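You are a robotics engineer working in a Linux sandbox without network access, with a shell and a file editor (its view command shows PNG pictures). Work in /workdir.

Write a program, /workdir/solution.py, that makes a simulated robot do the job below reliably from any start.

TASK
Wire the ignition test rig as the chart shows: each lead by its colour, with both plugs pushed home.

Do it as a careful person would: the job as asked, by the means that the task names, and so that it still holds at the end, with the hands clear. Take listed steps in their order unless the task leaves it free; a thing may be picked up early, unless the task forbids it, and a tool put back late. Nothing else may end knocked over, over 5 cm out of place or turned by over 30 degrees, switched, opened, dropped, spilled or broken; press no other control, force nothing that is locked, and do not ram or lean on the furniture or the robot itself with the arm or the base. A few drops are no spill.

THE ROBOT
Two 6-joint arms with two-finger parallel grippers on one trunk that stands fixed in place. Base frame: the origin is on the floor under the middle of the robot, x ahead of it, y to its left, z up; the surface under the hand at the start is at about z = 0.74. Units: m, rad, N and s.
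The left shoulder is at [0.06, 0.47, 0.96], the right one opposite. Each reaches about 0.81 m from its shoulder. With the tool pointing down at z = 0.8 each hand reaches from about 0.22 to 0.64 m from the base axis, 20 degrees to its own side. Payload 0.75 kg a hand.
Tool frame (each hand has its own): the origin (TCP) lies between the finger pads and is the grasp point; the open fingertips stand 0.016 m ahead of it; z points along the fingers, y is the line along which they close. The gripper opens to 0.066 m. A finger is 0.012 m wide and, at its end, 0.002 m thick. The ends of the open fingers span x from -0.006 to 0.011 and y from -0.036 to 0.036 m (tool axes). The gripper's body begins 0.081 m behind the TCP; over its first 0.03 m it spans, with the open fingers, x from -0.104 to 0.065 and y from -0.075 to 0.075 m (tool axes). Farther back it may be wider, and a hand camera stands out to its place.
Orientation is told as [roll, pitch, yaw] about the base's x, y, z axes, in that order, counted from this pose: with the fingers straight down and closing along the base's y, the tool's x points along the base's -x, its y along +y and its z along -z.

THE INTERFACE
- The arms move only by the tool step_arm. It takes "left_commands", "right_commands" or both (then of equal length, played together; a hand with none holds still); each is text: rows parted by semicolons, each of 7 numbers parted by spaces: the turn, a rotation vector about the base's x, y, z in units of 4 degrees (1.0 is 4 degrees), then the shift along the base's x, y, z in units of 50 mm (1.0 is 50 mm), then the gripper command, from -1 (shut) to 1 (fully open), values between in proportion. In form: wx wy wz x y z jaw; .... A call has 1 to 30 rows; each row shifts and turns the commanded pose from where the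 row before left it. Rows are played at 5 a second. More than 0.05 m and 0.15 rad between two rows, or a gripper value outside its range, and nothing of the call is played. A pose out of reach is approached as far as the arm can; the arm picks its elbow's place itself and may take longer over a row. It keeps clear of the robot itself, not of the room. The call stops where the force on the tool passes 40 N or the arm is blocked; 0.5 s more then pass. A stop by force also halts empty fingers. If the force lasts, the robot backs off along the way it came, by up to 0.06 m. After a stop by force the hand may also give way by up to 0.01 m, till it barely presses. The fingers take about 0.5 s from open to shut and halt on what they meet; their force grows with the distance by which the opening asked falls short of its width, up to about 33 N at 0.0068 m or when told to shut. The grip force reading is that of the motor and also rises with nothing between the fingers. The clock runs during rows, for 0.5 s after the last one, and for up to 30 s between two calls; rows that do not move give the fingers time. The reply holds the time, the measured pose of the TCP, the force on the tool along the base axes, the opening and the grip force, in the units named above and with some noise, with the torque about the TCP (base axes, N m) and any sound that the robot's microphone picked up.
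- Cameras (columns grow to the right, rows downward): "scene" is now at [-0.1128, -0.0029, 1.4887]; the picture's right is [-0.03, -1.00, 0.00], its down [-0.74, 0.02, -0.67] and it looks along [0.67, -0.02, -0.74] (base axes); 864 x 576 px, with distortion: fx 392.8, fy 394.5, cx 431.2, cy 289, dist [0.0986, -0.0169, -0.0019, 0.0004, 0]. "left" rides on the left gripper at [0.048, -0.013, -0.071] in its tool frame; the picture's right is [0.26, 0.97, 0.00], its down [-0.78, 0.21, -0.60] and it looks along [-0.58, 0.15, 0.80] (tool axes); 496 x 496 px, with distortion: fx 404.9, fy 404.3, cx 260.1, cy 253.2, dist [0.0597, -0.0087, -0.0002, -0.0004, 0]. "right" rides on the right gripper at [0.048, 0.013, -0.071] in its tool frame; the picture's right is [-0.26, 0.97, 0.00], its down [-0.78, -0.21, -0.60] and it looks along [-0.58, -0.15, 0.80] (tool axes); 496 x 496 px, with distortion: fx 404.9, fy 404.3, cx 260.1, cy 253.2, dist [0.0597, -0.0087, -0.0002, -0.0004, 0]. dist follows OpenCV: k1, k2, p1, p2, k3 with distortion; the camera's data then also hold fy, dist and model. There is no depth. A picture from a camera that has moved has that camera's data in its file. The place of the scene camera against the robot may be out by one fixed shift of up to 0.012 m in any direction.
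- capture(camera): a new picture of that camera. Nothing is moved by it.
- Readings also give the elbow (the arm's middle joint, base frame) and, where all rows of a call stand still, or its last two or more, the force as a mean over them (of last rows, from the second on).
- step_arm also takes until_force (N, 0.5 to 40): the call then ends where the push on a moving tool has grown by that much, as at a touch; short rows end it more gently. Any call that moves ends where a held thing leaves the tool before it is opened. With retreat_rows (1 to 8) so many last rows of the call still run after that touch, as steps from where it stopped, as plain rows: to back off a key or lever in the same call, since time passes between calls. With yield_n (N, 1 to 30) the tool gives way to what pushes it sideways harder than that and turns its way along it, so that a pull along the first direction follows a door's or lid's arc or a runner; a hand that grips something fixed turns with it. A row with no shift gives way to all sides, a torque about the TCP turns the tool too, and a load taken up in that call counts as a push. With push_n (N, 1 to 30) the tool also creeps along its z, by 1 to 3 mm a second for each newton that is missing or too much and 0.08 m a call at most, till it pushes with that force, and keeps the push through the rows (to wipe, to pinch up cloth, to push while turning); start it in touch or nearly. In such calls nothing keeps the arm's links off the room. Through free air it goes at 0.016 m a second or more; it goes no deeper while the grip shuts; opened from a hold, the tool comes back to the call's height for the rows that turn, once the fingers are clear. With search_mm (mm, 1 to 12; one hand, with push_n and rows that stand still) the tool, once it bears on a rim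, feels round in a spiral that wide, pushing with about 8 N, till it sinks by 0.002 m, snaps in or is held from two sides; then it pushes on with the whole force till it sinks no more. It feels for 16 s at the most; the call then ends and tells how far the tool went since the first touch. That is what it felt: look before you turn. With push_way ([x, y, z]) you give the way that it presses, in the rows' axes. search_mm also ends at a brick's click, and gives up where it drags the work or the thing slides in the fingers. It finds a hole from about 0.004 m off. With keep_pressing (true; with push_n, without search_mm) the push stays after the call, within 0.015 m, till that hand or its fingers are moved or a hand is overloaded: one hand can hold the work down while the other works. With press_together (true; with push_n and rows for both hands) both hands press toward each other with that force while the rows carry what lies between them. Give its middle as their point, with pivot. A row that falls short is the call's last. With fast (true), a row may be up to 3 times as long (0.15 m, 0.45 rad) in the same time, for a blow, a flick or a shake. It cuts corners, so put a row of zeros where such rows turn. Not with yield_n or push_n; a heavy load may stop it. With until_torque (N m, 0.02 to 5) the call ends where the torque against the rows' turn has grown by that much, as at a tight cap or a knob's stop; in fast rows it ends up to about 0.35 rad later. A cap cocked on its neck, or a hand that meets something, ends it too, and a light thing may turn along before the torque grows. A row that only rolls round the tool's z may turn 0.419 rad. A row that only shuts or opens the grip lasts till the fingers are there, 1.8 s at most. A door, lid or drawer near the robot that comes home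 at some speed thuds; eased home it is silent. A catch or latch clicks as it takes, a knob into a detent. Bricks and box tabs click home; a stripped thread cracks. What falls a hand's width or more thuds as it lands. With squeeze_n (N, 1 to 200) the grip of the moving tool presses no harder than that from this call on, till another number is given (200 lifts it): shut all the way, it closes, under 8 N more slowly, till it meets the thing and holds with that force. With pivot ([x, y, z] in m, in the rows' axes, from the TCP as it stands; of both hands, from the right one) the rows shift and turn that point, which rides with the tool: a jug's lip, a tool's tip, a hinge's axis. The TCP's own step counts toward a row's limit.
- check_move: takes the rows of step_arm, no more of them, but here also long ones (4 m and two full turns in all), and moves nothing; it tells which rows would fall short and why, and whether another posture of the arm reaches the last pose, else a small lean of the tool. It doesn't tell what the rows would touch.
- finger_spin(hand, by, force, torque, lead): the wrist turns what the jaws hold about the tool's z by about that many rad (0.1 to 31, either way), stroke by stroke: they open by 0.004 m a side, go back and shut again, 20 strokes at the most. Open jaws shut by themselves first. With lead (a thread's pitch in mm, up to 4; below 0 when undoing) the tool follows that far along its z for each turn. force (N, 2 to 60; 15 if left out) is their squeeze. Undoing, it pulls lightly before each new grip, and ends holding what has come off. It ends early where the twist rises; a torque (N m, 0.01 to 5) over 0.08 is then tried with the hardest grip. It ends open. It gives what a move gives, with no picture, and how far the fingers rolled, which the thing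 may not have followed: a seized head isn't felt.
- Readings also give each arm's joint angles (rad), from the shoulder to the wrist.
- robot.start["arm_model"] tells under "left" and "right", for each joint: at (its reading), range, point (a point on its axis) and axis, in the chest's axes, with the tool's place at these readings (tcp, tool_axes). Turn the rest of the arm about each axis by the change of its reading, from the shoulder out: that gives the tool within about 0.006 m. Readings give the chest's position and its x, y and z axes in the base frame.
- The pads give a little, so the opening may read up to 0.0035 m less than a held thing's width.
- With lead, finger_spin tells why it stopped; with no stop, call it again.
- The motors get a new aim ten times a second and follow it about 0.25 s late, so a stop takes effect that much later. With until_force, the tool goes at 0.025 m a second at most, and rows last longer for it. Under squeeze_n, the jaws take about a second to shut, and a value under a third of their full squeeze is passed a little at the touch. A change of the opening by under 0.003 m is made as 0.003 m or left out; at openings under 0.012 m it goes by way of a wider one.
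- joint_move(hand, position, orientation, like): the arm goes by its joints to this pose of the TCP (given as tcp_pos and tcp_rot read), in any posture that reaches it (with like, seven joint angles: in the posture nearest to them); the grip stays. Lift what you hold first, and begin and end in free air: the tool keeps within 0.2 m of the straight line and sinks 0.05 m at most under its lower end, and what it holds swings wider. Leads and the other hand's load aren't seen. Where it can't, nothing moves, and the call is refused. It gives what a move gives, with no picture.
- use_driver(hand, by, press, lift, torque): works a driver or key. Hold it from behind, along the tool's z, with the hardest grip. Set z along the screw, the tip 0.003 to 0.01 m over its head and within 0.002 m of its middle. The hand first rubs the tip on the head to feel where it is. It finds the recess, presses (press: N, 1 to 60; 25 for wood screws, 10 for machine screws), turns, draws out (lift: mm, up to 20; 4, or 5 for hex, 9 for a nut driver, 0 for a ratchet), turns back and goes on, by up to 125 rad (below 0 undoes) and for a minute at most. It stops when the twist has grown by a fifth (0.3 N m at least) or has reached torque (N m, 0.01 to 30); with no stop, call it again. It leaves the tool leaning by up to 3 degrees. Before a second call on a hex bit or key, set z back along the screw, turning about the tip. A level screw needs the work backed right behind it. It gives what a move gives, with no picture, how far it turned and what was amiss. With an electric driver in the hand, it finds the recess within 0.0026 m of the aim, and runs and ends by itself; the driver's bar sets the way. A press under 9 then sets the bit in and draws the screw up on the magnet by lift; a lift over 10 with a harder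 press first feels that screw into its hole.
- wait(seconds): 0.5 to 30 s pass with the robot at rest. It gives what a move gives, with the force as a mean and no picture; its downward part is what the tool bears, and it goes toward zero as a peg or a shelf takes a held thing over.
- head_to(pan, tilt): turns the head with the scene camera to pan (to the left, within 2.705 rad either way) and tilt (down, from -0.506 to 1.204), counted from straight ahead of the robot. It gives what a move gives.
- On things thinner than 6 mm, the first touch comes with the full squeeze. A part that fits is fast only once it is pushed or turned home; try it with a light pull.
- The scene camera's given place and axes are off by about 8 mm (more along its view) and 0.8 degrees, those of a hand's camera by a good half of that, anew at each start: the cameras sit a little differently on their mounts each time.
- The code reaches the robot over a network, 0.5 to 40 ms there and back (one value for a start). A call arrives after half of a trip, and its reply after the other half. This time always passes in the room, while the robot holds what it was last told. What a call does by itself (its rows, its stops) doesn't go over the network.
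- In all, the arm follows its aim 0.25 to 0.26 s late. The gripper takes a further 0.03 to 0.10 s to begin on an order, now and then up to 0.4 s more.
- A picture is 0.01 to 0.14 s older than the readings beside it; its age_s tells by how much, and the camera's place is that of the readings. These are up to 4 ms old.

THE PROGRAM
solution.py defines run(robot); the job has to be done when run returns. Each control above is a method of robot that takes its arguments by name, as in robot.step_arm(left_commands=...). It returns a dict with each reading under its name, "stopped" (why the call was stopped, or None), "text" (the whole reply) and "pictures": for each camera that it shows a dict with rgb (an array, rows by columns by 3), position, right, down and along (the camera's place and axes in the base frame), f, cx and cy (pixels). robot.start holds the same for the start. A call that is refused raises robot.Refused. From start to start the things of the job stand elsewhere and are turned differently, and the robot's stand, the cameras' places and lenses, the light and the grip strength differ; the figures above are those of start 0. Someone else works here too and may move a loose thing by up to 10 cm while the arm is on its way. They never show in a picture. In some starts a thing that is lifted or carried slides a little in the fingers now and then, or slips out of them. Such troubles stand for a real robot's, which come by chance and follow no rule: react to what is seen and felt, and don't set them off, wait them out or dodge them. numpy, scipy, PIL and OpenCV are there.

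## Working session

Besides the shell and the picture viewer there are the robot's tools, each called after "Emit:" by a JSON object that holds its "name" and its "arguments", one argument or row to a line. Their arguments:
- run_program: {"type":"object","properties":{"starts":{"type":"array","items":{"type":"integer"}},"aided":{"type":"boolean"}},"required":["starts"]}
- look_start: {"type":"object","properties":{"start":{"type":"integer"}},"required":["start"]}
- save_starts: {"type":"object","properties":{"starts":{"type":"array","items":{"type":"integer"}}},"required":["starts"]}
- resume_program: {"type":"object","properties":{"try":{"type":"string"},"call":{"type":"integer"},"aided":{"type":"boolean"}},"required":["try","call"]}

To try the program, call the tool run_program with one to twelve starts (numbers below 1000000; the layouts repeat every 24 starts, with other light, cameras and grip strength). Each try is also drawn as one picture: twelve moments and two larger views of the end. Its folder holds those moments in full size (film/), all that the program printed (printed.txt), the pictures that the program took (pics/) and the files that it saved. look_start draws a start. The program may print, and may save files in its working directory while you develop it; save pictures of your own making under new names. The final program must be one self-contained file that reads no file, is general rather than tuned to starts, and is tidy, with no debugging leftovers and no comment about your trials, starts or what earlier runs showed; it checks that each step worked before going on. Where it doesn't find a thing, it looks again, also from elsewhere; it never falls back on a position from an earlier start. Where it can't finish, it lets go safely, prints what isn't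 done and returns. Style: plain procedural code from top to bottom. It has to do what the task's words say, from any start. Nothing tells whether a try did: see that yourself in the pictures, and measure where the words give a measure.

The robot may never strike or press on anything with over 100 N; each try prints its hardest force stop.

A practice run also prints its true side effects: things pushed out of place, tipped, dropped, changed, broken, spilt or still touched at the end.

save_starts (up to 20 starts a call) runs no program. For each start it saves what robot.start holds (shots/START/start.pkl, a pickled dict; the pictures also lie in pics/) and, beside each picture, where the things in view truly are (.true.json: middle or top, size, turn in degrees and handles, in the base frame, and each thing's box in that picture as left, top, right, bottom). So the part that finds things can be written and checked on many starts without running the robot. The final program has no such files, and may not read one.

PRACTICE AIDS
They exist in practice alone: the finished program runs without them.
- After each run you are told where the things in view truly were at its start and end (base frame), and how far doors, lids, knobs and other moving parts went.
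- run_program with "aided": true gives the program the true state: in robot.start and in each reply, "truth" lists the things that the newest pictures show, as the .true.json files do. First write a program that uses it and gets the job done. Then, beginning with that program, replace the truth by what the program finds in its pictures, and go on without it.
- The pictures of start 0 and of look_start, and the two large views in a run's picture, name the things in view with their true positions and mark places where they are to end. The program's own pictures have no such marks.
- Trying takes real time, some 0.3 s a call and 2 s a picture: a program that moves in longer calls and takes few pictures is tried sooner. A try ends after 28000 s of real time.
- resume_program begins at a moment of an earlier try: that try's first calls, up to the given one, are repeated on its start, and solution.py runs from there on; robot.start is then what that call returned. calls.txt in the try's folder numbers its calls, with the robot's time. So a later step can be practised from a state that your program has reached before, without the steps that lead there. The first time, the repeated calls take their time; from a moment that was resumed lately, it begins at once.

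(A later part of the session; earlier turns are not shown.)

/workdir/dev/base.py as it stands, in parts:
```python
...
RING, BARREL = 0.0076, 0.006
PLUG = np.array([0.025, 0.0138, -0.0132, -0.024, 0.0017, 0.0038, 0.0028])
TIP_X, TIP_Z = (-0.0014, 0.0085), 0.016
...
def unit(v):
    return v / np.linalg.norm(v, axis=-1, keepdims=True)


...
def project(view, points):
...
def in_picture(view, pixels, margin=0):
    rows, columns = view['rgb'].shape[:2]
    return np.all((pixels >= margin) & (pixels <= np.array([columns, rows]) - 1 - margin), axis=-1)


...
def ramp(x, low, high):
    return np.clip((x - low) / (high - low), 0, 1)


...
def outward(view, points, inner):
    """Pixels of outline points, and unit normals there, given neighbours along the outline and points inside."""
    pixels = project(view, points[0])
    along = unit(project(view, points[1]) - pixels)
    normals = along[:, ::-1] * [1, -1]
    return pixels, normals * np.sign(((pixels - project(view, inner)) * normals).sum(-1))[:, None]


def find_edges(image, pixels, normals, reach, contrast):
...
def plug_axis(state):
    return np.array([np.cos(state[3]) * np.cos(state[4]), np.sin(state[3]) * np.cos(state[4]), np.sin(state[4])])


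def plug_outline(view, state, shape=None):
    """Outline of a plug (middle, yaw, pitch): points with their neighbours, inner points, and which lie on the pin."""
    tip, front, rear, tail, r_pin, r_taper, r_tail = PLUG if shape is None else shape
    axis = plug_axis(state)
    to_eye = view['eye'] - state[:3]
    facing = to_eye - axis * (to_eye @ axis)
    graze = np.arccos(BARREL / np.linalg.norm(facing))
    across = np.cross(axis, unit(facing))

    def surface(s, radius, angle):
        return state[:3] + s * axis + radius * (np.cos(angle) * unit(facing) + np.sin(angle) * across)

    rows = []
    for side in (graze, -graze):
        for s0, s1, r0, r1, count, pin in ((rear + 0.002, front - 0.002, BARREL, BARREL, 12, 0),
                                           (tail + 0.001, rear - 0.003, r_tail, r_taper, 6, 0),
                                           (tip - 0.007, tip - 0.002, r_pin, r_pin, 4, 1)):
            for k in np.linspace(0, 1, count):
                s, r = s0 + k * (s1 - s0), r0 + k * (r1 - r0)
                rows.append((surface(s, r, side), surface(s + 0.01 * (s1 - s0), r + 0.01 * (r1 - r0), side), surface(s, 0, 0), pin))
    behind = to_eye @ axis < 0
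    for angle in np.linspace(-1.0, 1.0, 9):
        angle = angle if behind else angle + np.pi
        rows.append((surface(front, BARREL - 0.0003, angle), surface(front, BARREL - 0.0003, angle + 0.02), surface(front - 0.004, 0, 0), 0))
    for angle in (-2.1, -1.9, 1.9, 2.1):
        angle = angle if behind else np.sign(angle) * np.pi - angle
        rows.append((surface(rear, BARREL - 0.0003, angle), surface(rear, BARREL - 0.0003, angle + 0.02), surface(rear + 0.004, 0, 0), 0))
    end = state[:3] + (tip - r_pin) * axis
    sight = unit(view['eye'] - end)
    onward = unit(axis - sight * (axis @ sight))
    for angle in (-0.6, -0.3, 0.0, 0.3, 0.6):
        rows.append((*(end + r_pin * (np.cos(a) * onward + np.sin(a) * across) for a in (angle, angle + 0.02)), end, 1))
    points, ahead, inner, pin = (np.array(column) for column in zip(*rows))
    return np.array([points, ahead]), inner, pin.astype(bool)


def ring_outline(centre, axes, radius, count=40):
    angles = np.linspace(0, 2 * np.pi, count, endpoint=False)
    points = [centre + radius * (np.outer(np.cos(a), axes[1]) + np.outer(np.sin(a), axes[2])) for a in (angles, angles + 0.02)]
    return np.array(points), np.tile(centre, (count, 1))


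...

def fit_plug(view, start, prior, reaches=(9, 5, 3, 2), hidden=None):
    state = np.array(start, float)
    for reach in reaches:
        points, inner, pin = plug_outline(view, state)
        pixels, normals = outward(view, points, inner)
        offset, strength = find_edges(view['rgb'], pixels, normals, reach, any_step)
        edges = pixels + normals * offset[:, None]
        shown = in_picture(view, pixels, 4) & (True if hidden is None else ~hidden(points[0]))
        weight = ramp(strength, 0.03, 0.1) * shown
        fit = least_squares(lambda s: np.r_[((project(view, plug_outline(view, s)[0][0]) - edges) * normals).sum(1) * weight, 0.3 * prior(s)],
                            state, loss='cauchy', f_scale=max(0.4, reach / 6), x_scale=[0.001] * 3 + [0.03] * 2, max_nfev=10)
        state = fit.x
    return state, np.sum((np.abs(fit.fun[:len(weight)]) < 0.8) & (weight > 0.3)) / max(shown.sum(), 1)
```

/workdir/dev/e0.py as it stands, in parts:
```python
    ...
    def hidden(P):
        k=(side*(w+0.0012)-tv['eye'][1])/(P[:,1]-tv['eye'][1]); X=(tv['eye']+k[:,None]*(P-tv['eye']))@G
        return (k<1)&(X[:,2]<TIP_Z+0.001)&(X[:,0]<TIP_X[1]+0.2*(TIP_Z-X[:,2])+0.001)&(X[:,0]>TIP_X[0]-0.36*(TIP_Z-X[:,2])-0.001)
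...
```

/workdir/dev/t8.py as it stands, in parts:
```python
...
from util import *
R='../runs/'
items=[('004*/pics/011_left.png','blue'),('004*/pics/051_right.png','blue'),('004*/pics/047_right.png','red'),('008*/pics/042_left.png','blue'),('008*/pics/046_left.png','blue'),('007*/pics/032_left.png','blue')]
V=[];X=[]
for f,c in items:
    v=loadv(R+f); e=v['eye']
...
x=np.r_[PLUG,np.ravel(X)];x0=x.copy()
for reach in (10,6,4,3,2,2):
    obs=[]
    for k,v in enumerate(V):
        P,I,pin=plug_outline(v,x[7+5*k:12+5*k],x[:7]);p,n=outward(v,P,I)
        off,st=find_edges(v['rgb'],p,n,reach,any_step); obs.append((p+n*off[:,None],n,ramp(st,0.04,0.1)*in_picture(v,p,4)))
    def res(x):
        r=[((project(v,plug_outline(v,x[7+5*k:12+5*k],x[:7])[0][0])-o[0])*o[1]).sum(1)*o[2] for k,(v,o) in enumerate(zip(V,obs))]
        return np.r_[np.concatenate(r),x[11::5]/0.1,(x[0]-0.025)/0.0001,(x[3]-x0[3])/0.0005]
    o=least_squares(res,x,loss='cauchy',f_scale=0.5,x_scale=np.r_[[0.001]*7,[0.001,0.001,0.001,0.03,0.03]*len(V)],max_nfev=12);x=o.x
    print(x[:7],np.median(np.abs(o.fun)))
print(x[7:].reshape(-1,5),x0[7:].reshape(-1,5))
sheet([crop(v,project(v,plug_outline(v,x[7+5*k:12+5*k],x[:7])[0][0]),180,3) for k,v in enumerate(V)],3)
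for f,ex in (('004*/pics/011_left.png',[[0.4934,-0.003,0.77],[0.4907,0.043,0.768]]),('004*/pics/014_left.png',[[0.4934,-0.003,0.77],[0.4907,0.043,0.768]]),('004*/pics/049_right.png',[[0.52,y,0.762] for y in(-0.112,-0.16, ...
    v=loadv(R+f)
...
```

View /workdir/dev/a.png

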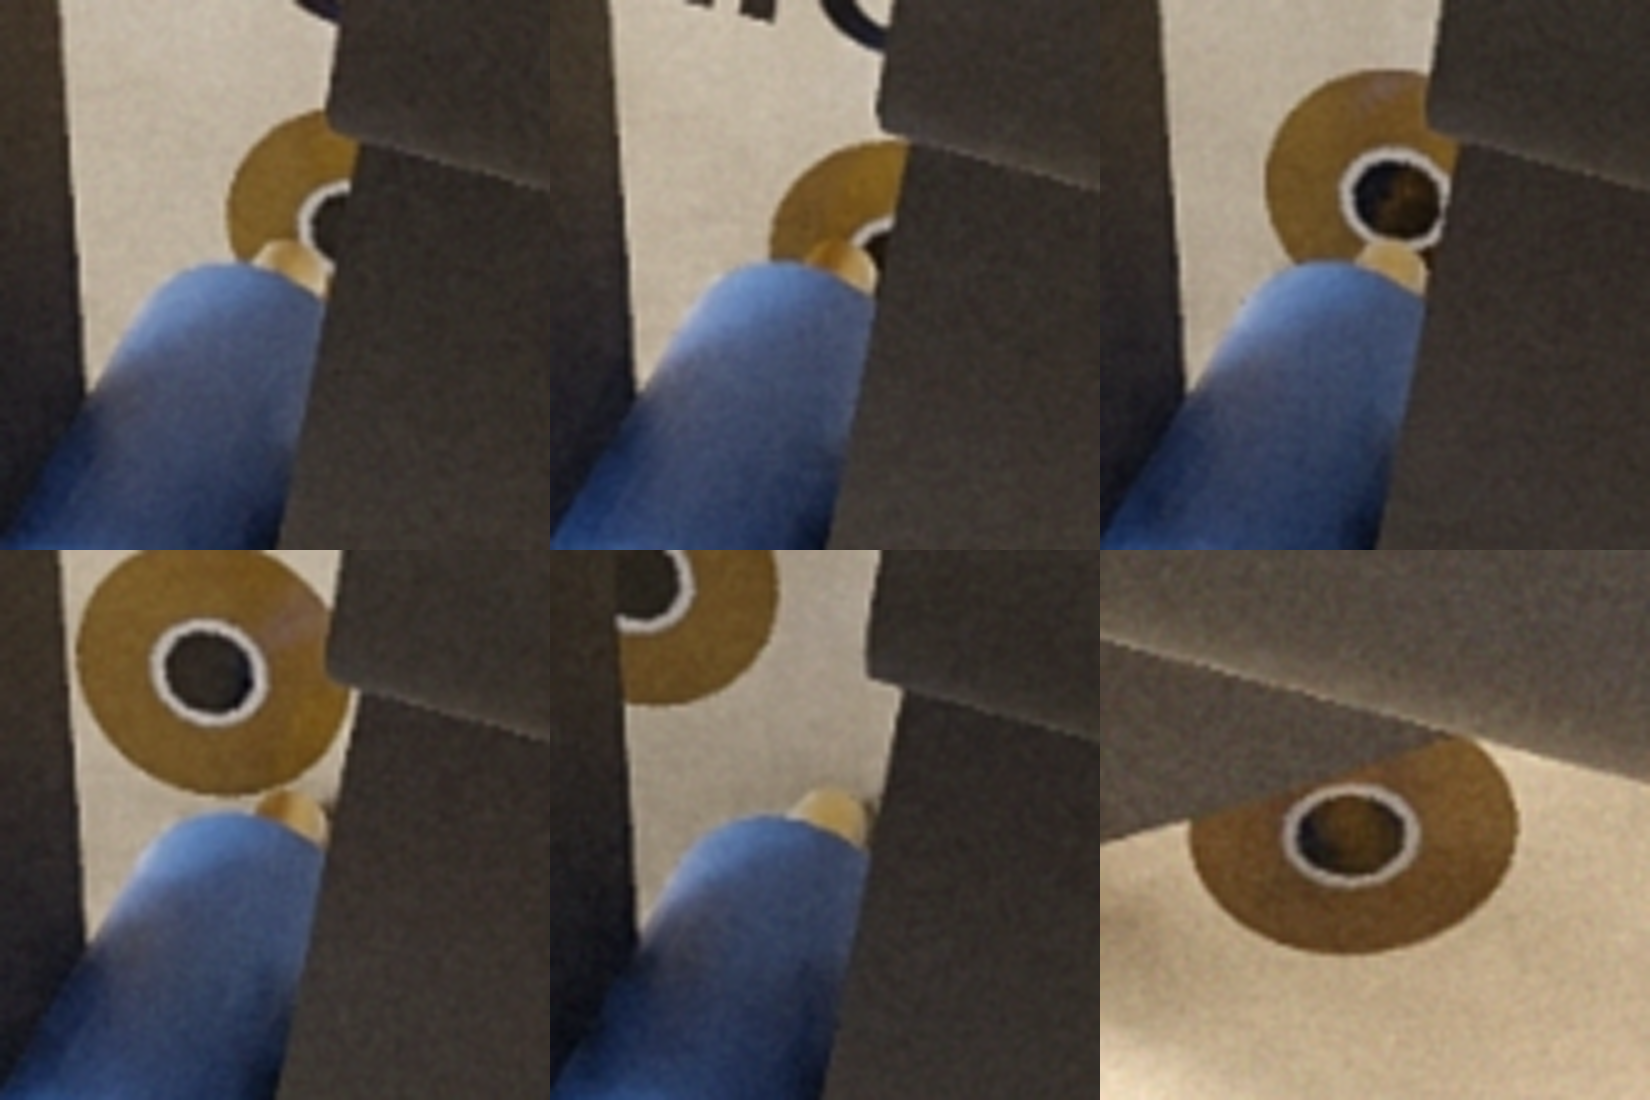

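```bash
cd /workdir/dev; python3 - <<'E'
s=open('base.py').read()
a=s.index('def plug_outline'); b=s.index('def ring_outline')
s=s[:a]+'''def plug_outline(view, state, shape=None):
    """Outline of a plug (middle, yaw, pitch): points with their neighbours, inner points, and which lie on the pin."""
    tip, front, rear, tail, r_pin, r_taper, r_tail, r_rim = PLUG if shape is None else shape
    axis = plug_axis(state)
    to_eye = view['eye'] - state[:3]
    facing = to_eye - axis * (to_eye @ axis)
    distance = np.linalg.norm(facing)
    facing = facing / distance
    across = np.cross(axis, facing)
    flip = 0.0 if to_eye @ axis < 0 else np.pi
    rows = []
    for side in (1, -1):
        for s0, s1, r0, r1, count in ((rear + 0.002, front - 0.002, BARREL, BARREL, 12), (tail + 0.001, rear - 0.003, r_tail, r_taper, 6),
                                      (tip - 0.007, tip - 0.002, r_pin, r_pin, 4)):
            flare = (r1 - r0) / (s1 - s0)
            for k in np.linspace(0, 1, count):
                s, r = s0 + k * (s1 - s0), r0 + k * (r1 - r0)
                graze = side * np.arccos(np.clip((r + flare * (to_eye @ axis - s)) / distance, -1, 1))
                rows.append((s, r, graze, s + 0.0002, r + 0.0002 * flare, graze, s))
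    rows += [(front, r_rim, a, front, r_rim, a + 0.02, front - 0.004) for a in flip + np.linspace(-1.0, 1.0, 9)]
    rows += [(rear, r_rim, a, rear, r_rim, a + 0.02, rear + 0.004) for a in flip + np.array([-2.1, -1.9, 1.9, 2.1])]
    rows = np.array(rows)
    points = [state[:3] + np.outer(s, axis) + np.outer(r * np.cos(a), facing) + np.outer(r * np.sin(a), across)
              for s, r, a in (rows[:, :3].T, rows[:, 3:6].T)]
    end = state[:3] + (tip - r_pin) * axis
    sight = unit(view['eye'] - end)
    onward = unit(axis - sight * (axis @ sight))
    angles = np.linspace(-0.8, 0.8, 7)
    dome = [end + r_pin * (np.outer(np.cos(a), onward) + np.outer(np.sin(a), across)) for a in (angles, angles + 0.02)]
    inner = np.vstack([state[:3] + np.outer(rows[:, 6], axis), np.tile(end, (len(angles), 1))])
    points = np.concatenate([points, dome], axis=1)
    return points, inner, (points[0] - state[:3]) @ axis > front + 0.001


def refine(misses, prior, state, steps, tolerance):
    """Gauss-Newton with outliers weighed down; misses are in pixels, the prior in standard deviations."""
    for _ in range(6):
        r, p = misses(state), prior(state)
        weight = 1 / np.sqrt(1 + (r / tolerance) ** 2)
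        now = np.r_[r * weight, 0.3 * p]
        slopes = np.array([np.r_[misses(state + d) * weight, 0.3 * prior(state + d)] - now for d in np.diag(steps)]).T
        state = state - steps * np.linalg.lstsq(slopes, now, rcond=None)[0]
    return state


'''+s[b:]
a=s.index('def fit_plug')
s=s[:a]+'''def fit_plug(view, start, prior, reaches=(9, 5, 3, 2, 2), hidden=None):
    state = np.array(start, float)
    for reach in reaches:
        points, inner, pin = plug_outline(view, state)
        pixels, normals = outward(view, points, inner)
        offset, strength = find_edges(view['rgb'], pixels, normals, reach, any_step)
        edges = pixels + normals * offset[:, None]
        shown = in_picture(view, pixels, 4) & (True if hidden is None else ~hidden(points[0]))
        weight = ramp(strength, 0.03, 0.1) * shown

        def misses(s):
            return ((project(view, plug_outline(view, s)[0][0]) - edges) * normals).sum(1) * weight

        state = refine(misses, prior, state, np.array([1e-5] * 3 + [1e-3] * 2), max(0.4, reach / 6))
    return state, np.sum((np.abs(misses(state)) < 0.8) & (weight > 0.3)) / max(shown.sum(), 1)
'''
s=s.replace("0.0017, 0.0038, 0.0028]","0.0017, 0.0038, 0.0028, 0.0057]")
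open('base.py','w').write(s)
t=open('t8.py').read()
t=t[:t.index("for f,ex in")].replace("x[7+5*k:12+5*k]","x[8+5*k:13+5*k]").replace("x[:7]","x[:8]").replace("x[11::5]","x[12::5]").replace("[0.001]*7","[0.001]*8").replace("x[7:]","x[8:]").replace("x0[7:]","x0[8:]").replace("max_nfev=12","max_nfev=20").replace("(10,6,4,3,2,2)","(10,6,4,3,2,2,2,2)")
t=t.replace("('007*/pics/032_left.png','blue')]","('007*/pics/032_left.png','blue'),('008*/pics/060_left.png','blue'),('004*/pics/049_right.png','red')]").replace("180,3) for k,v in enumerate(V)],3)","180,2) for k,v in enumerate(V)],4)")
t=t.replace("off,st=find_edges(v['rgb'],p,n,reach,any_step); obs.append((p+n*off[:,None],n,ramp(st,0.04,0.1)*in_picture(v,p,4)))","off,st=find_edges(v['rgb'],p,n,reach,any_step); obs.append((p+n*off[:,None],n,ramp(st,0.04,0.1)*in_picture(v,p,4)*~pin_hidden(v,x[8+5*k:13+5*k],P[0],pin)))")
t=t.replace("R='../runs/'","""R='../runs/'
def pin_hidden(v,s,P,pin):
    ax=plug_axis(s); d=v['eye']-P; k=(PLUG[1]-(P-s[:3])@ax)/(d@ax); X=P+k[:,None]*d-s[:3]-PLUG[1]*ax
    return pin&(k>0)&(np.linalg.norm(X,axis=1)<BARREL+0.0003)""")
open('t8.py','w').write(t)
E
python3 t8.py
```

```text
[ 0.0237  0.0125 -0.015  -0.024   0.0014  0.0038  0.0031  0.005 ] 0.21039358927143081
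[ 0.0249  0.013  -0.0144 -0.024   0.0014  0.0038  0.003   0.0057] 0.11887088912620153
[ 0.025   0.0132 -0.0141 -0.024   0.0017  0.0038  0.003   0.0058] 0.12495916253689131
[ 0.025   0.0132 -0.0141 -0.024   0.0017  0.0038  0.003   0.0058] 0.12664079351451007
[ 0.025   0.0132 -0.014  -0.024   0.0017  0.0038  0.003   0.0058] 0.12725523993824767
[ 0.025   0.0132 -0.014  -0.024   0.0017  0.0038  0.003   0.0058] 0.12617802949007018
[ 0.025   0.0132 -0.0141 -0.024   0.0017  0.0038  0.003   0.0058] 0.12691696566011398
[ 0.025   0.0132 -0.014  -0.024   0.0017  0.0038  0.003   0.0058] 0.12551291788011187
[[ 0.4242  0.0276  0.7548  0.3455 -0.106 ]
 [ 0.4508  0.0233  0.7466  0.1543 -0.0042]
 [ 0.4336 -0.2726  0.744   0.204  -0.0247]
 [ 0.4141  0.1061  0.7457  0.4052 -0.0871]
 [ 0.4167  0.1038  0.7465  0.4026 -0.0765]
 [ 0.4104  0.1057  0.7443  0.3995 -0.0949]
 [ 0.4189  0.1053  0.7457  0.4046 -0.0596]
 [ 0.4022 -0.1981  0.7455  0.1989  0.0274]] [[ 0.4268  0.0306  0.746   0.3491  0.    ]
 [ 0.4528  0.0236  0.746   0.1396  0.    ]
 [ 0.4352 -0.2724  0.746   0.192   0.    ]
 [ 0.4165  0.1071  0.746   0.4014  0.    ]
 [ 0.4202  0.1055  0.746   0.4014  0.    ]
 [ 0.4117  0.1064  0.746   0.4014  0.    ]
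 [ 0.4205  0.1059  0.746   0.4014  0.    ]
 [ 0.4035 -0.1971  0.746   0.192   0.    ]]
```

```bash
cd /workdir && ls && ls dev runs && cat dev/base.py
```

```text
dev
pics
runs
shots
solution.py
start0
dev:
a.png
b.png
base.py
cam.py
e0.py
e1.py
e2.py
e3.py
e4.py
kin.py
m0.png
m12.png
m16.png
m4.png
m8.png
mA.png
mm.py
mont.py
see.sh
t1.py
t2.py
t3.py
t4.py
t5.py
t6.py
t7.py
t8.py
t9.py
util.py

runs:
002_start1
004_start0
005_start0
006_start0
007_start0
008_start0
009_start0
010_start0
import cv2
import numpy as np
from scipy import ndimage
from scipy.optimize import least_squares
from scipy.spatial.transform import Rotation

HANDS = ('left', 'right')
TABLE = 0.74
UP = np.array([0.0, 0.0, 1.0])
FINGERS_DOWN = np.diag([-1.0, 1.0, -1.0])
JOINTS = [0, 1, 3, 4, 5, 6]
PLAY = np.array([0.002, 0.014, 0.005, 0.003, 0.004, 0.003])
FULL_OPENING = 0.066
RING, BARREL = 0.0076, 0.006
PLUG = np.array([0.025, 0.0138, -0.0132, -0.024, 0.0017, 0.0038, 0.0028, 0.0057])
TIP_X, TIP_Z = (-0.0014, 0.0085), 0.016
HUES = {'red': 3.0, 'yellow': 54.0, 'green': 141.0, 'blue': -141.0}


def unit(v):
    return v / np.linalg.norm(v, axis=-1, keepdims=True)


def heading(yaw):
    return np.array([np.cos(yaw), np.sin(yaw), 0.0])


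def wrap(angle):
    return (angle + np.pi) % (2 * np.pi) - np.pi


def attitude(yaw=0.0, lean=0.0, roll=0.0):
    return Rotation.from_euler('yxz', [-lean, roll, yaw]).as_matrix() @ FINGERS_DOWN


def turn_between(a, b):
    return Rotation.from_matrix(b @ a.T).as_rotvec()


def pose(bot, hand):
    reading = bot['reading']
    turn = Rotation.from_euler('xyz', reading[hand + '_tcp_rot']).as_matrix()
    return np.array(reading[hand + '_tcp_pos']), turn @ FINGERS_DOWN


def joints(bot, hand):
    return np.array(bot['reading'][hand + '_joint angles'])[JOINTS]


def forward(bot, hand, q):
    model = bot['model'][hand]
    turn, shift = np.eye(3), np.array(bot['reading']['chest position'])
    points, axes = [], []
    for angle, j in zip(q, JOINTS):
        point, axis = np.array(model['point'][j]), unit(np.array(model['axis'][j]))
        points.append(turn @ point + shift)
        axes.append(turn @ axis)
        step = cv2.Rodrigues(axis * (angle - model['at'][j]))[0]
        shift = shift + turn @ (point - step @ point)
        turn = turn @ step
    tcp = turn @ model['tcp'] + shift
    jacobian = np.hstack([np.cross(axes, tcp - np.array(points)), axes]).T
    return tcp, turn @ np.array(model['tool_axes']).T, jacobian


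def inverse(bot, hand, q, place, axes):
    q = np.array(q)
    for _ in range(40):
        tcp, now, jacobian = forward(bot, hand, q)
        error = np.r_[place - tcp, turn_between(now, axes)]
        if np.abs(error).max() < 1e-5:
            break
        step = np.linalg.solve(jacobian.T @ jacobian + 1e-5 * np.eye(6), jacobian.T @ error)
        q += step * min(1.0, 0.3 / np.abs(step).max())
    return q


def play_rows(bot, hand, steps, **options):
    jaw = min(2 * bot['opening'][hand] / FULL_OPENING - 1, 1.0)
    rows = ['%.4f %.4f %.4f %.4f %.4f %.4f %.3f' % (*(s[3:] / np.radians(4)), *(s[:3] / 0.05), jaw) for s in steps]
    reply = bot['robot'].step_arm(**{hand + '_commands': ';'.join(rows)}, **options)
    bot['reading'] = reply
    return reply


def move(bot, hand, place, axes, speed=0.2, **options):
    here, now = pose(bot, hand)
    way = np.r_[place - here, turn_between(now, axes)]
    before = joints(bot, hand)
    count = int(np.clip(np.ceil(max(np.linalg.norm(way[:3]) / (speed / 5), np.linalg.norm(way[3:]) / 0.12)), 1, 30))
    target = inverse(bot, hand, before, place, axes)
    jacobian = forward(bot, hand, target)[2]
    travel = np.linalg.solve(jacobian, way / count)
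    wanted = np.where(np.abs(travel) * count > 0.0012, np.sign(travel) * PLAY, bot['slack'][hand] * 0.7)
    way = way + jacobian @ (wanted - bot['slack'][hand])
    reply = play_rows(bot, hand, [way / count] * count, **options)
    bot['slack'][hand] = wanted
    return reply


def settle(bot, hand, place, axes, within=0.0015, tries=4):
    for _ in range(tries):
        here, now = pose(bot, hand)
        if np.linalg.norm(place - here) < within and np.linalg.norm(turn_between(now, axes)) < 0.025:
            break
        move(bot, hand, place, axes, 0.1)
    return np.linalg.norm(place - pose(bot, hand)[0])


def set_jaws(bot, hand, opening, **options):
    bot['opening'][hand] = opening
    return play_rows(bot, hand, [np.zeros(6)], **options)[hand + '_width']


def start_state(robot):
    return {'robot': robot, 'reading': robot.start, 'model': robot.start['arm_model'],
            'opening': {h: robot.start[h + '_width'] if robot.start[h + '_width'] > 0.013 else 0.0 for h in HANDS}, 'slack': {h: np.zeros(6) for h in HANDS},
            'mount': {h: np.zeros(3) for h in HANDS}}


def as_view(picture):
    return {'rgb': np.asarray(picture['rgb'], np.float32), 'eye': np.array(picture['position'], float),
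            'axes': np.array([picture['right'], picture['down'], picture['along']], float),
            'lens': np.array([[picture['f'], 0, picture['cx']], [0, picture.get('fy', picture['f']), picture['cy']], [0, 0, 1.0]]),
            'dist': np.array(picture.get('dist', np.zeros(5)), float)}


def look(bot, camera):
    view = as_view(bot['robot'].capture(camera=camera)['pictures'][camera])
    if camera in HANDS:
        view['eye'] += pose(bot, camera)[1] @ bot['mount'][camera]
    return view


def project(view, points):
    local = (np.asarray(points) - view['eye']) @ view['axes'].T
    depth = np.maximum(local[..., 2], 1e-3)
    x, y = local[..., 0] / depth, local[..., 1] / depth
    k1, k2, p1, p2, k3 = view['dist']
    r2 = np.minimum(x * x + y * y, 3.5)
    gain = 1 + r2 * (k1 + r2 * (k2 + r2 * k3))
    u = x * gain + 2 * p1 * x * y + p2 * (r2 + 2 * x * x)
    v = y * gain + p1 * (r2 + 2 * y * y) + 2 * p2 * x * y
    lens = view['lens']
    return np.stack([lens[0, 0] * u + lens[0, 2], lens[1, 1] * v + lens[1, 2]], -1)


def rays(view, pixels):
    flat = cv2.undistortPoints(np.array(pixels, float).reshape(-1, 1, 2), view['lens'], view['dist'])[:, 0]
    return unit(np.c_[flat, np.ones(len(flat))] @ view['axes'])


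def sample(image, pixels):
    grid = np.asarray(pixels, np.float32)
    return cv2.remap(image, grid[..., 0], grid[..., 1], cv2.INTER_LINEAR, borderMode=cv2.BORDER_REPLICATE)


def in_picture(view, pixels, margin=0):
    rows, columns = view['rgb'].shape[:2]
    return np.all((pixels >= margin) & (pixels <= np.array([columns, rows]) - 1 - margin), axis=-1)


def hue_and_saturation(rgb):
    level = rgb.mean(-1) + 0.05
    a = (rgb[..., 0] - (rgb[..., 1] + rgb[..., 2]) / 2) / level
    b = (rgb[..., 1] - rgb[..., 2]) * 0.866 / level
    return np.degrees(np.arctan2(b, a)), np.hypot(a, b)


def ramp(x, low, high):
    return np.clip((x - low) / (high - low), 0, 1)


def colour_maps(rgb, cell):
    hue, saturation = hue_and_saturation(rgb)
    maps = {name: ramp(saturation, 0.12, 0.5) * ramp(np.abs((hue - centre + 180) % 360 - 180), 32, 18)
            for name, centre in HUES.items()}
    level = cv2.GaussianBlur(rgb.max(-1), (0, 0), 0.0006 / cell)
    size = int(0.022 / cell) | 1
    ground = cv2.morphologyEx(np.minimum(level, 1.15), cv2.MORPH_CLOSE, cv2.getStructuringElement(cv2.MORPH_ELLIPSE, (size, size)))
    maps['black'] = ramp(level / ground, 0.85, 0.55) * ramp(saturation, 0.4, 0.25)
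    return {k: m.astype(np.float32) for k, m in maps.items()}


def plug_template(yaw, cell):
    half = int(0.04 / cell)
    dx, dy = np.mgrid[-half:half + 1, -half:half + 1] * cell
    s = dx * np.cos(yaw) + dy * np.sin(yaw)
    t = np.abs(dy * np.cos(yaw) - dx * np.sin(yaw))

    def patch(s0, s1, t0, t1):
        inside = ramp(np.minimum(s - s0, s1 - s), -cell / 2, cell / 2) * ramp(np.minimum(t - t0, t1 - t), -cell / 2, cell / 2)
        return inside / inside.sum()

    return (0.7 * patch(-0.013, 0.013, 0.002, 0.0055) + 0.3 * patch(-0.036, -0.013, -1, 0.0025)
            - 0.4 * patch(-0.02, 0.014, 0.008, 0.012) - 0.3 * patch(0.017, 0.036, 0.002, 0.007)
            - 0.2 * patch(0.028, 0.038, -1, 0.004) - 0.3 * patch(-0.034, -0.018, 0.0055, 0.008)).astype(np.float32)


def plug_candidates(member, grid, cell, yaws, count=6):
    scores = np.array([cv2.filter2D(member, -1, plug_template(yaw, cell), borderType=cv2.BORDER_CONSTANT) for yaw in yaws])
    best, which = scores.max(0), scores.argmax(0)
    found = []
    for _ in range(count):
        i, j = np.unravel_index(best.argmax(), best.shape)
        if best[i, j] < 0.2:
            break
        found.append({'place': grid[i, j].copy(), 'yaw': wrap(yaws[which[i, j]]), 'score': float(best[i, j])})
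        offset = grid - grid[i, j]
        along = np.clip(offset @ heading(found[-1]['yaw']), -0.015, 0.008)
        best[np.linalg.norm(offset - along[..., None] * heading(found[-1]['yaw']), axis=-1) < 0.011] = 0
    return found


def top_view(view, low, high, cell, z):
    x, y = np.meshgrid(np.arange(low[0], high[0], cell), np.arange(low[1], high[1], cell), indexing='ij')
    grid = np.stack([x, y, np.full_like(x, z)], -1)
    pixels = project(view, grid)
    seen = in_picture(view, pixels)
    rgb = sample(view['rgb'], pixels)
    return grid, rgb / np.median(rgb[seen], axis=0), seen


def outward(view, points, inner):
    """Pixels of outline points, and unit normals there, given neighbours along the outline and points inside."""
    pixels = project(view, points[0])
    along = unit(project(view, points[1]) - pixels)
    normals = along[:, ::-1] * [1, -1]
    return pixels, normals * np.sign(((pixels - project(view, inner)) * normals).sum(-1))[:, None]


def find_edges(image, pixels, normals, reach, contrast):
    steps = np.arange(-reach - 2, reach + 2.01, 0.5)
    lines = pixels[:, None] + normals[:, None] * steps[:, None]
    sideways = normals[:, None, ::-1] * [1.0, -1.0]
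    profiles = sum(sample(image, lines + k * sideways) for k in (-1, 0, 1)) / 3
    strength = contrast(profiles[:, :-4], profiles[:, 4:])
    steps = steps[2:-2]
    peak = np.zeros(strength.shape, bool)
    peak[:, 1:-1] = (strength[:, 1:-1] >= strength[:, :-2]) & (strength[:, 1:-1] > strength[:, 2:])
    best = np.clip((strength * peak * (1 - 0.4 * (steps / (reach + 1)) ** 2)).argmax(1), 1, len(steps) - 2)
    rows = np.arange(len(pixels))
    a, b, c = (strength[rows, best + k] for k in (-1, 0, 1))
    offset = steps[best] + 0.25 * np.clip((a - c) / np.minimum(a - 2 * b + c, -1e-6), -1, 1)
    return offset, np.maximum(b, 0) * peak[rows, best]


def tool_view(view, place, axes):
    """The same picture with its camera told in the tool's frame."""
    return dict(view, eye=(view['eye'] - place) @ axes, axes=view['axes'] @ axes)


def finger_outline(opening):
    points, ahead, inner = [], [], []
    for side in (1, -1):
        face = side * (opening / 2 + 0.0002)
        front, rear = np.array([TIP_X[0], face, TIP_Z]), np.array([TIP_X[1], face, TIP_Z])
        for corner, way, lengths in ((front, [-0.361, side * 0.099, -1], np.linspace(0.001, 0.03, 16)),
                                     (front, [1, 0, 0], np.linspace(0.0015, 0.0085, 10)),
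                                     (rear + [0, side * 0.0022, 0], [0.2, side * 0.433, -1], np.linspace(0.001, 0.025, 16))):
            points += list(corner + np.outer(lengths, way))
            ahead += list(corner + np.outer(lengths + 0.001, way))
            inner += [(front + rear) / 2 + [0, side * 0.001, -0.015]] * len(lengths)
    return np.array([points, ahead]), np.array(inner)


def darker_inside(inside, outside):
    a, b = inside.mean(-1), outside.mean(-1)
    return (b - a) / (a + b + 10)


def any_step(inside, outside):
    return np.linalg.norm(outside - inside, axis=-1) / (inside.mean(-1) + outside.mean(-1) + 20)


def fit_mount(view, opening):
    points, inner = finger_outline(opening)
    normals = outward(view, points, inner)[1]
    smooth = cv2.GaussianBlur(view['rgb'], (0, 0), 1.5)
    span = np.arange(-0.012, 0.0121, 0.001)
    shifts = np.stack(np.meshgrid(span, span, span), -1).reshape(-1, 3)
    pixels = project(view, points[0] - shifts[:, None])
    step = darker_inside(sample(smooth, pixels - 3 * normals), sample(smooth, pixels + 3 * normals))
    shift = shifts[np.minimum(np.abs(step) + step / 2, 0.15).mean(1).argmax()]
    for reach in (6, 3, 2):
        pixels = project(view, points[0] - shift)
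        offset, strength = find_edges(view['rgb'], pixels, normals, reach, any_step)
        edges = pixels + normals * offset[:, None]
        fit = least_squares(lambda s: ((project(view, points[0] - s) - edges) * normals).sum(1) * ramp(strength, 0.02, 0.08),
                            shift, loss='cauchy', f_scale=0.5, x_scale=0.001)
        shift = fit.x
    return shift, np.mean((np.abs(fit.fun) < 0.8) & (strength > 0.03))


def plug_axis(state):
    return np.array([np.cos(state[3]) * np.cos(state[4]), np.sin(state[3]) * np.cos(state[4]), np.sin(state[4])])


def plug_outline(view, state, shape=None):
    """Outline of a plug (middle, yaw, pitch): points with their neighbours, inner points, and which lie on the pin."""
    tip, front, rear, tail, r_pin, r_taper, r_tail, r_rim = PLUG if shape is None else shape
    axis = plug_axis(state)
    to_eye = view['eye'] - state[:3]
    facing = to_eye - axis * (to_eye @ axis)
    distance = np.linalg.norm(facing)
    facing = facing / distance
    across = np.cross(axis, facing)
    flip = 0.0 if to_eye @ axis < 0 else np.pi
    rows = []
    for side in (1, -1):
        for s0, s1, r0, r1, count in ((rear + 0.002, front - 0.002, BARREL, BARREL, 12), (tail + 0.001, rear - 0.003, r_tail, r_taper, 6),
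                                      (tip - 0.007, tip - 0.002, r_pin, r_pin, 4)):
            flare = (r1 - r0) / (s1 - s0)
            for k in np.linspace(0, 1, count):
                s, r = s0 + k * (s1 - s0), r0 + k * (r1 - r0)
                graze = side * np.arccos(np.clip((r + flare * (to_eye @ axis - s)) / distance, -1, 1))
                rows.append((s, r, graze, s + 0.0002, r + 0.0002 * flare, graze, s))
    rows += [(front, r_rim, a, front, r_rim, a + 0.02, front - 0.004) for a in flip + np.linspace(-1.0, 1.0, 9)]
    rows += [(rear, r_rim, a, rear, r_rim, a + 0.02, rear + 0.004) for a in flip + np.array([-2.1, -1.9, 1.9, 2.1])]
    rows = np.array(rows)
    points = [state[:3] + np.outer(s, axis) + np.outer(r * np.cos(a), facing) + np.outer(r * np.sin(a), across)
              for s, r, a in (rows[:, :3].T, rows[:, 3:6].T)]
    end = state[:3] + (tip - r_pin) * axis
    sight = unit(view['eye'] - end)
    onward = unit(axis - sight * (axis @ sight))
    angles = np.linspace(-0.8, 0.8, 7)
    dome = [end + r_pin * (np.outer(np.cos(a), onward) + np.outer(np.sin(a), across)) for a in (angles, angles + 0.02)]
    inner = np.vstack([state[:3] + np.outer(rows[:, 6], axis), np.tile(end, (len(angles), 1))])
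    points = np.concatenate([points, dome], axis=1)
    return points, inner, (points[0] - state[:3]) @ axis > front + 0.001


def refine(misses, prior, state, steps, tolerance):
    """Gauss-Newton with outliers weighed down; misses are in pixels, the prior in standard deviations."""
    for _ in range(6):
        r, p = misses(state), prior(state)
        weight = 1 / np.sqrt(1 + (r / tolerance) ** 2)
        now = np.r_[r * weight, 0.3 * p]
        slopes = np.array([np.r_[misses(state + d) * weight, 0.3 * prior(state + d)] - now for d in np.diag(steps)]).T
        state = state - steps * np.linalg.lstsq(slopes, now, rcond=None)[0]
    return state


def ring_outline(centre, axes, radius, count=40):
    angles = np.linspace(0, 2 * np.pi, count, endpoint=False)
    points = [centre + radius * (np.outer(np.cos(a), axes[1]) + np.outer(np.sin(a), axes[2])) for a in (angles, angles + 0.02)]
    return np.array(points), np.tile(centre, (count, 1))


def rig_axes(yaw):
    return np.array([heading(yaw), heading(yaw + np.pi / 2), UP])


def brass_map(rgb):
    hue, saturation = hue_and_saturation(rgb)
    return ramp(saturation, 0.2, 0.45) * ramp(np.abs(hue - 40), 24, 14)


def face_view(view, centre, axes, wide, high, cell):
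    a, b = np.meshgrid(np.arange(-wide, wide, cell), np.arange(-high, high, cell))
    grid = centre + a[..., None] * axes[1] + b[..., None] * axes[2]
    pixels = project(view, grid)
    rgb = sample(view['rgb'], pixels)
    level = rgb.min(-1)
    white = np.median(rgb[level >= np.percentile(level, 85)], axis=0)
    return grid, rgb / white * in_picture(view, pixels)[..., None], white


def annulus(inner, outer, cell):
    half = int(0.012 / cell)
    r = np.hypot(*np.mgrid[-half:half + 1, -half:half + 1]) * cell
    inside = ramp(np.minimum(r - inner, outer - r), -cell / 2, cell / 2)
    return (inside / inside.sum()).astype(np.float32)


def fit_ring(view, centre, axes, white, depth_spread=0.02):
    sight = unit(centre - view['eye'])
    start = centre

    def brass_to_white(inside, outside):
        return np.minimum(outside.min(-1) - inside.min(-1), 1) * ramp(hue_and_saturation(inside)[1], 0.15, 0.35)

    image = (view['rgb'] / white).astype(np.float32)
    for reach in (6, 3, 2):
        points, inner = ring_outline(centre, axes, RING)
        pixels, normals = outward(view, points, inner)
        offset, strength = find_edges(image, pixels, normals, reach, brass_to_white)
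        edges = pixels + normals * offset[:, None]
        weight = ramp(strength, 0.1, 0.2) * in_picture(view, edges, 3)
        rim = points[0] - centre
        fit = least_squares(lambda c: np.r_[((project(view, c + rim) - edges) * normals).sum(1) * weight, 0.4 * (c - start) @ sight / depth_spread],
                            centre, loss='cauchy', f_scale=0.5, x_scale=0.001)
        centre = fit.x
    return centre, np.mean((np.abs(fit.fun[:-1]) < 0.8) & (weight > 0.5))


def find_ring(view, expected, axes, reach=0.02):
    cell = 0.0005
    grid, rgb, white = face_view(view, expected, axes, reach + 0.012, reach + 0.012, cell)
    brass = brass_map(rgb).astype(np.float32)
    bright = ramp(rgb.min(-1), 0.4, 0.7).astype(np.float32)
    outer = annulus(RING + 0.0007, RING + 0.003, cell)
    score = cv2.filter2D(brass, -1, annulus(0.0035, RING - 0.0004, cell) - outer) * np.abs(cv2.filter2D(bright, -1, outer)) ** 0.5
    score[~(np.linalg.norm(grid - expected, axis=-1) < reach)] = 0
    best = np.unravel_index(np.nanargmax(score), score.shape)
    return (*fit_ring(view, grid[best], axes, white), score[best])


def fit_plug(view, start, prior, reaches=(9, 5, 3, 2, 2), hidden=None):
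    state = np.array(start, float)
    for reach in reaches:
        points, inner, pin = plug_outline(view, state)
        pixels, normals = outward(view, points, inner)
        offset, strength = find_edges(view['rgb'], pixels, normals, reach, any_step)
        edges = pixels + normals * offset[:, None]
        shown = in_picture(view, pixels, 4) & (True if hidden is None else ~hidden(points[0]))
        weight = ramp(strength, 0.03, 0.1) * shown

        def misses(s):
            return ((project(view, plug_outline(view, s)[0][0]) - edges) * normals).sum(1) * weight

        state = refine(misses, prior, state, np.array([1e-5] * 3 + [1e-3] * 2), max(0.4, reach / 6))
    return state, np.sum((np.abs(misses(state)) < 0.8) & (weight > 0.3)) / max(shown.sum(), 1)
```

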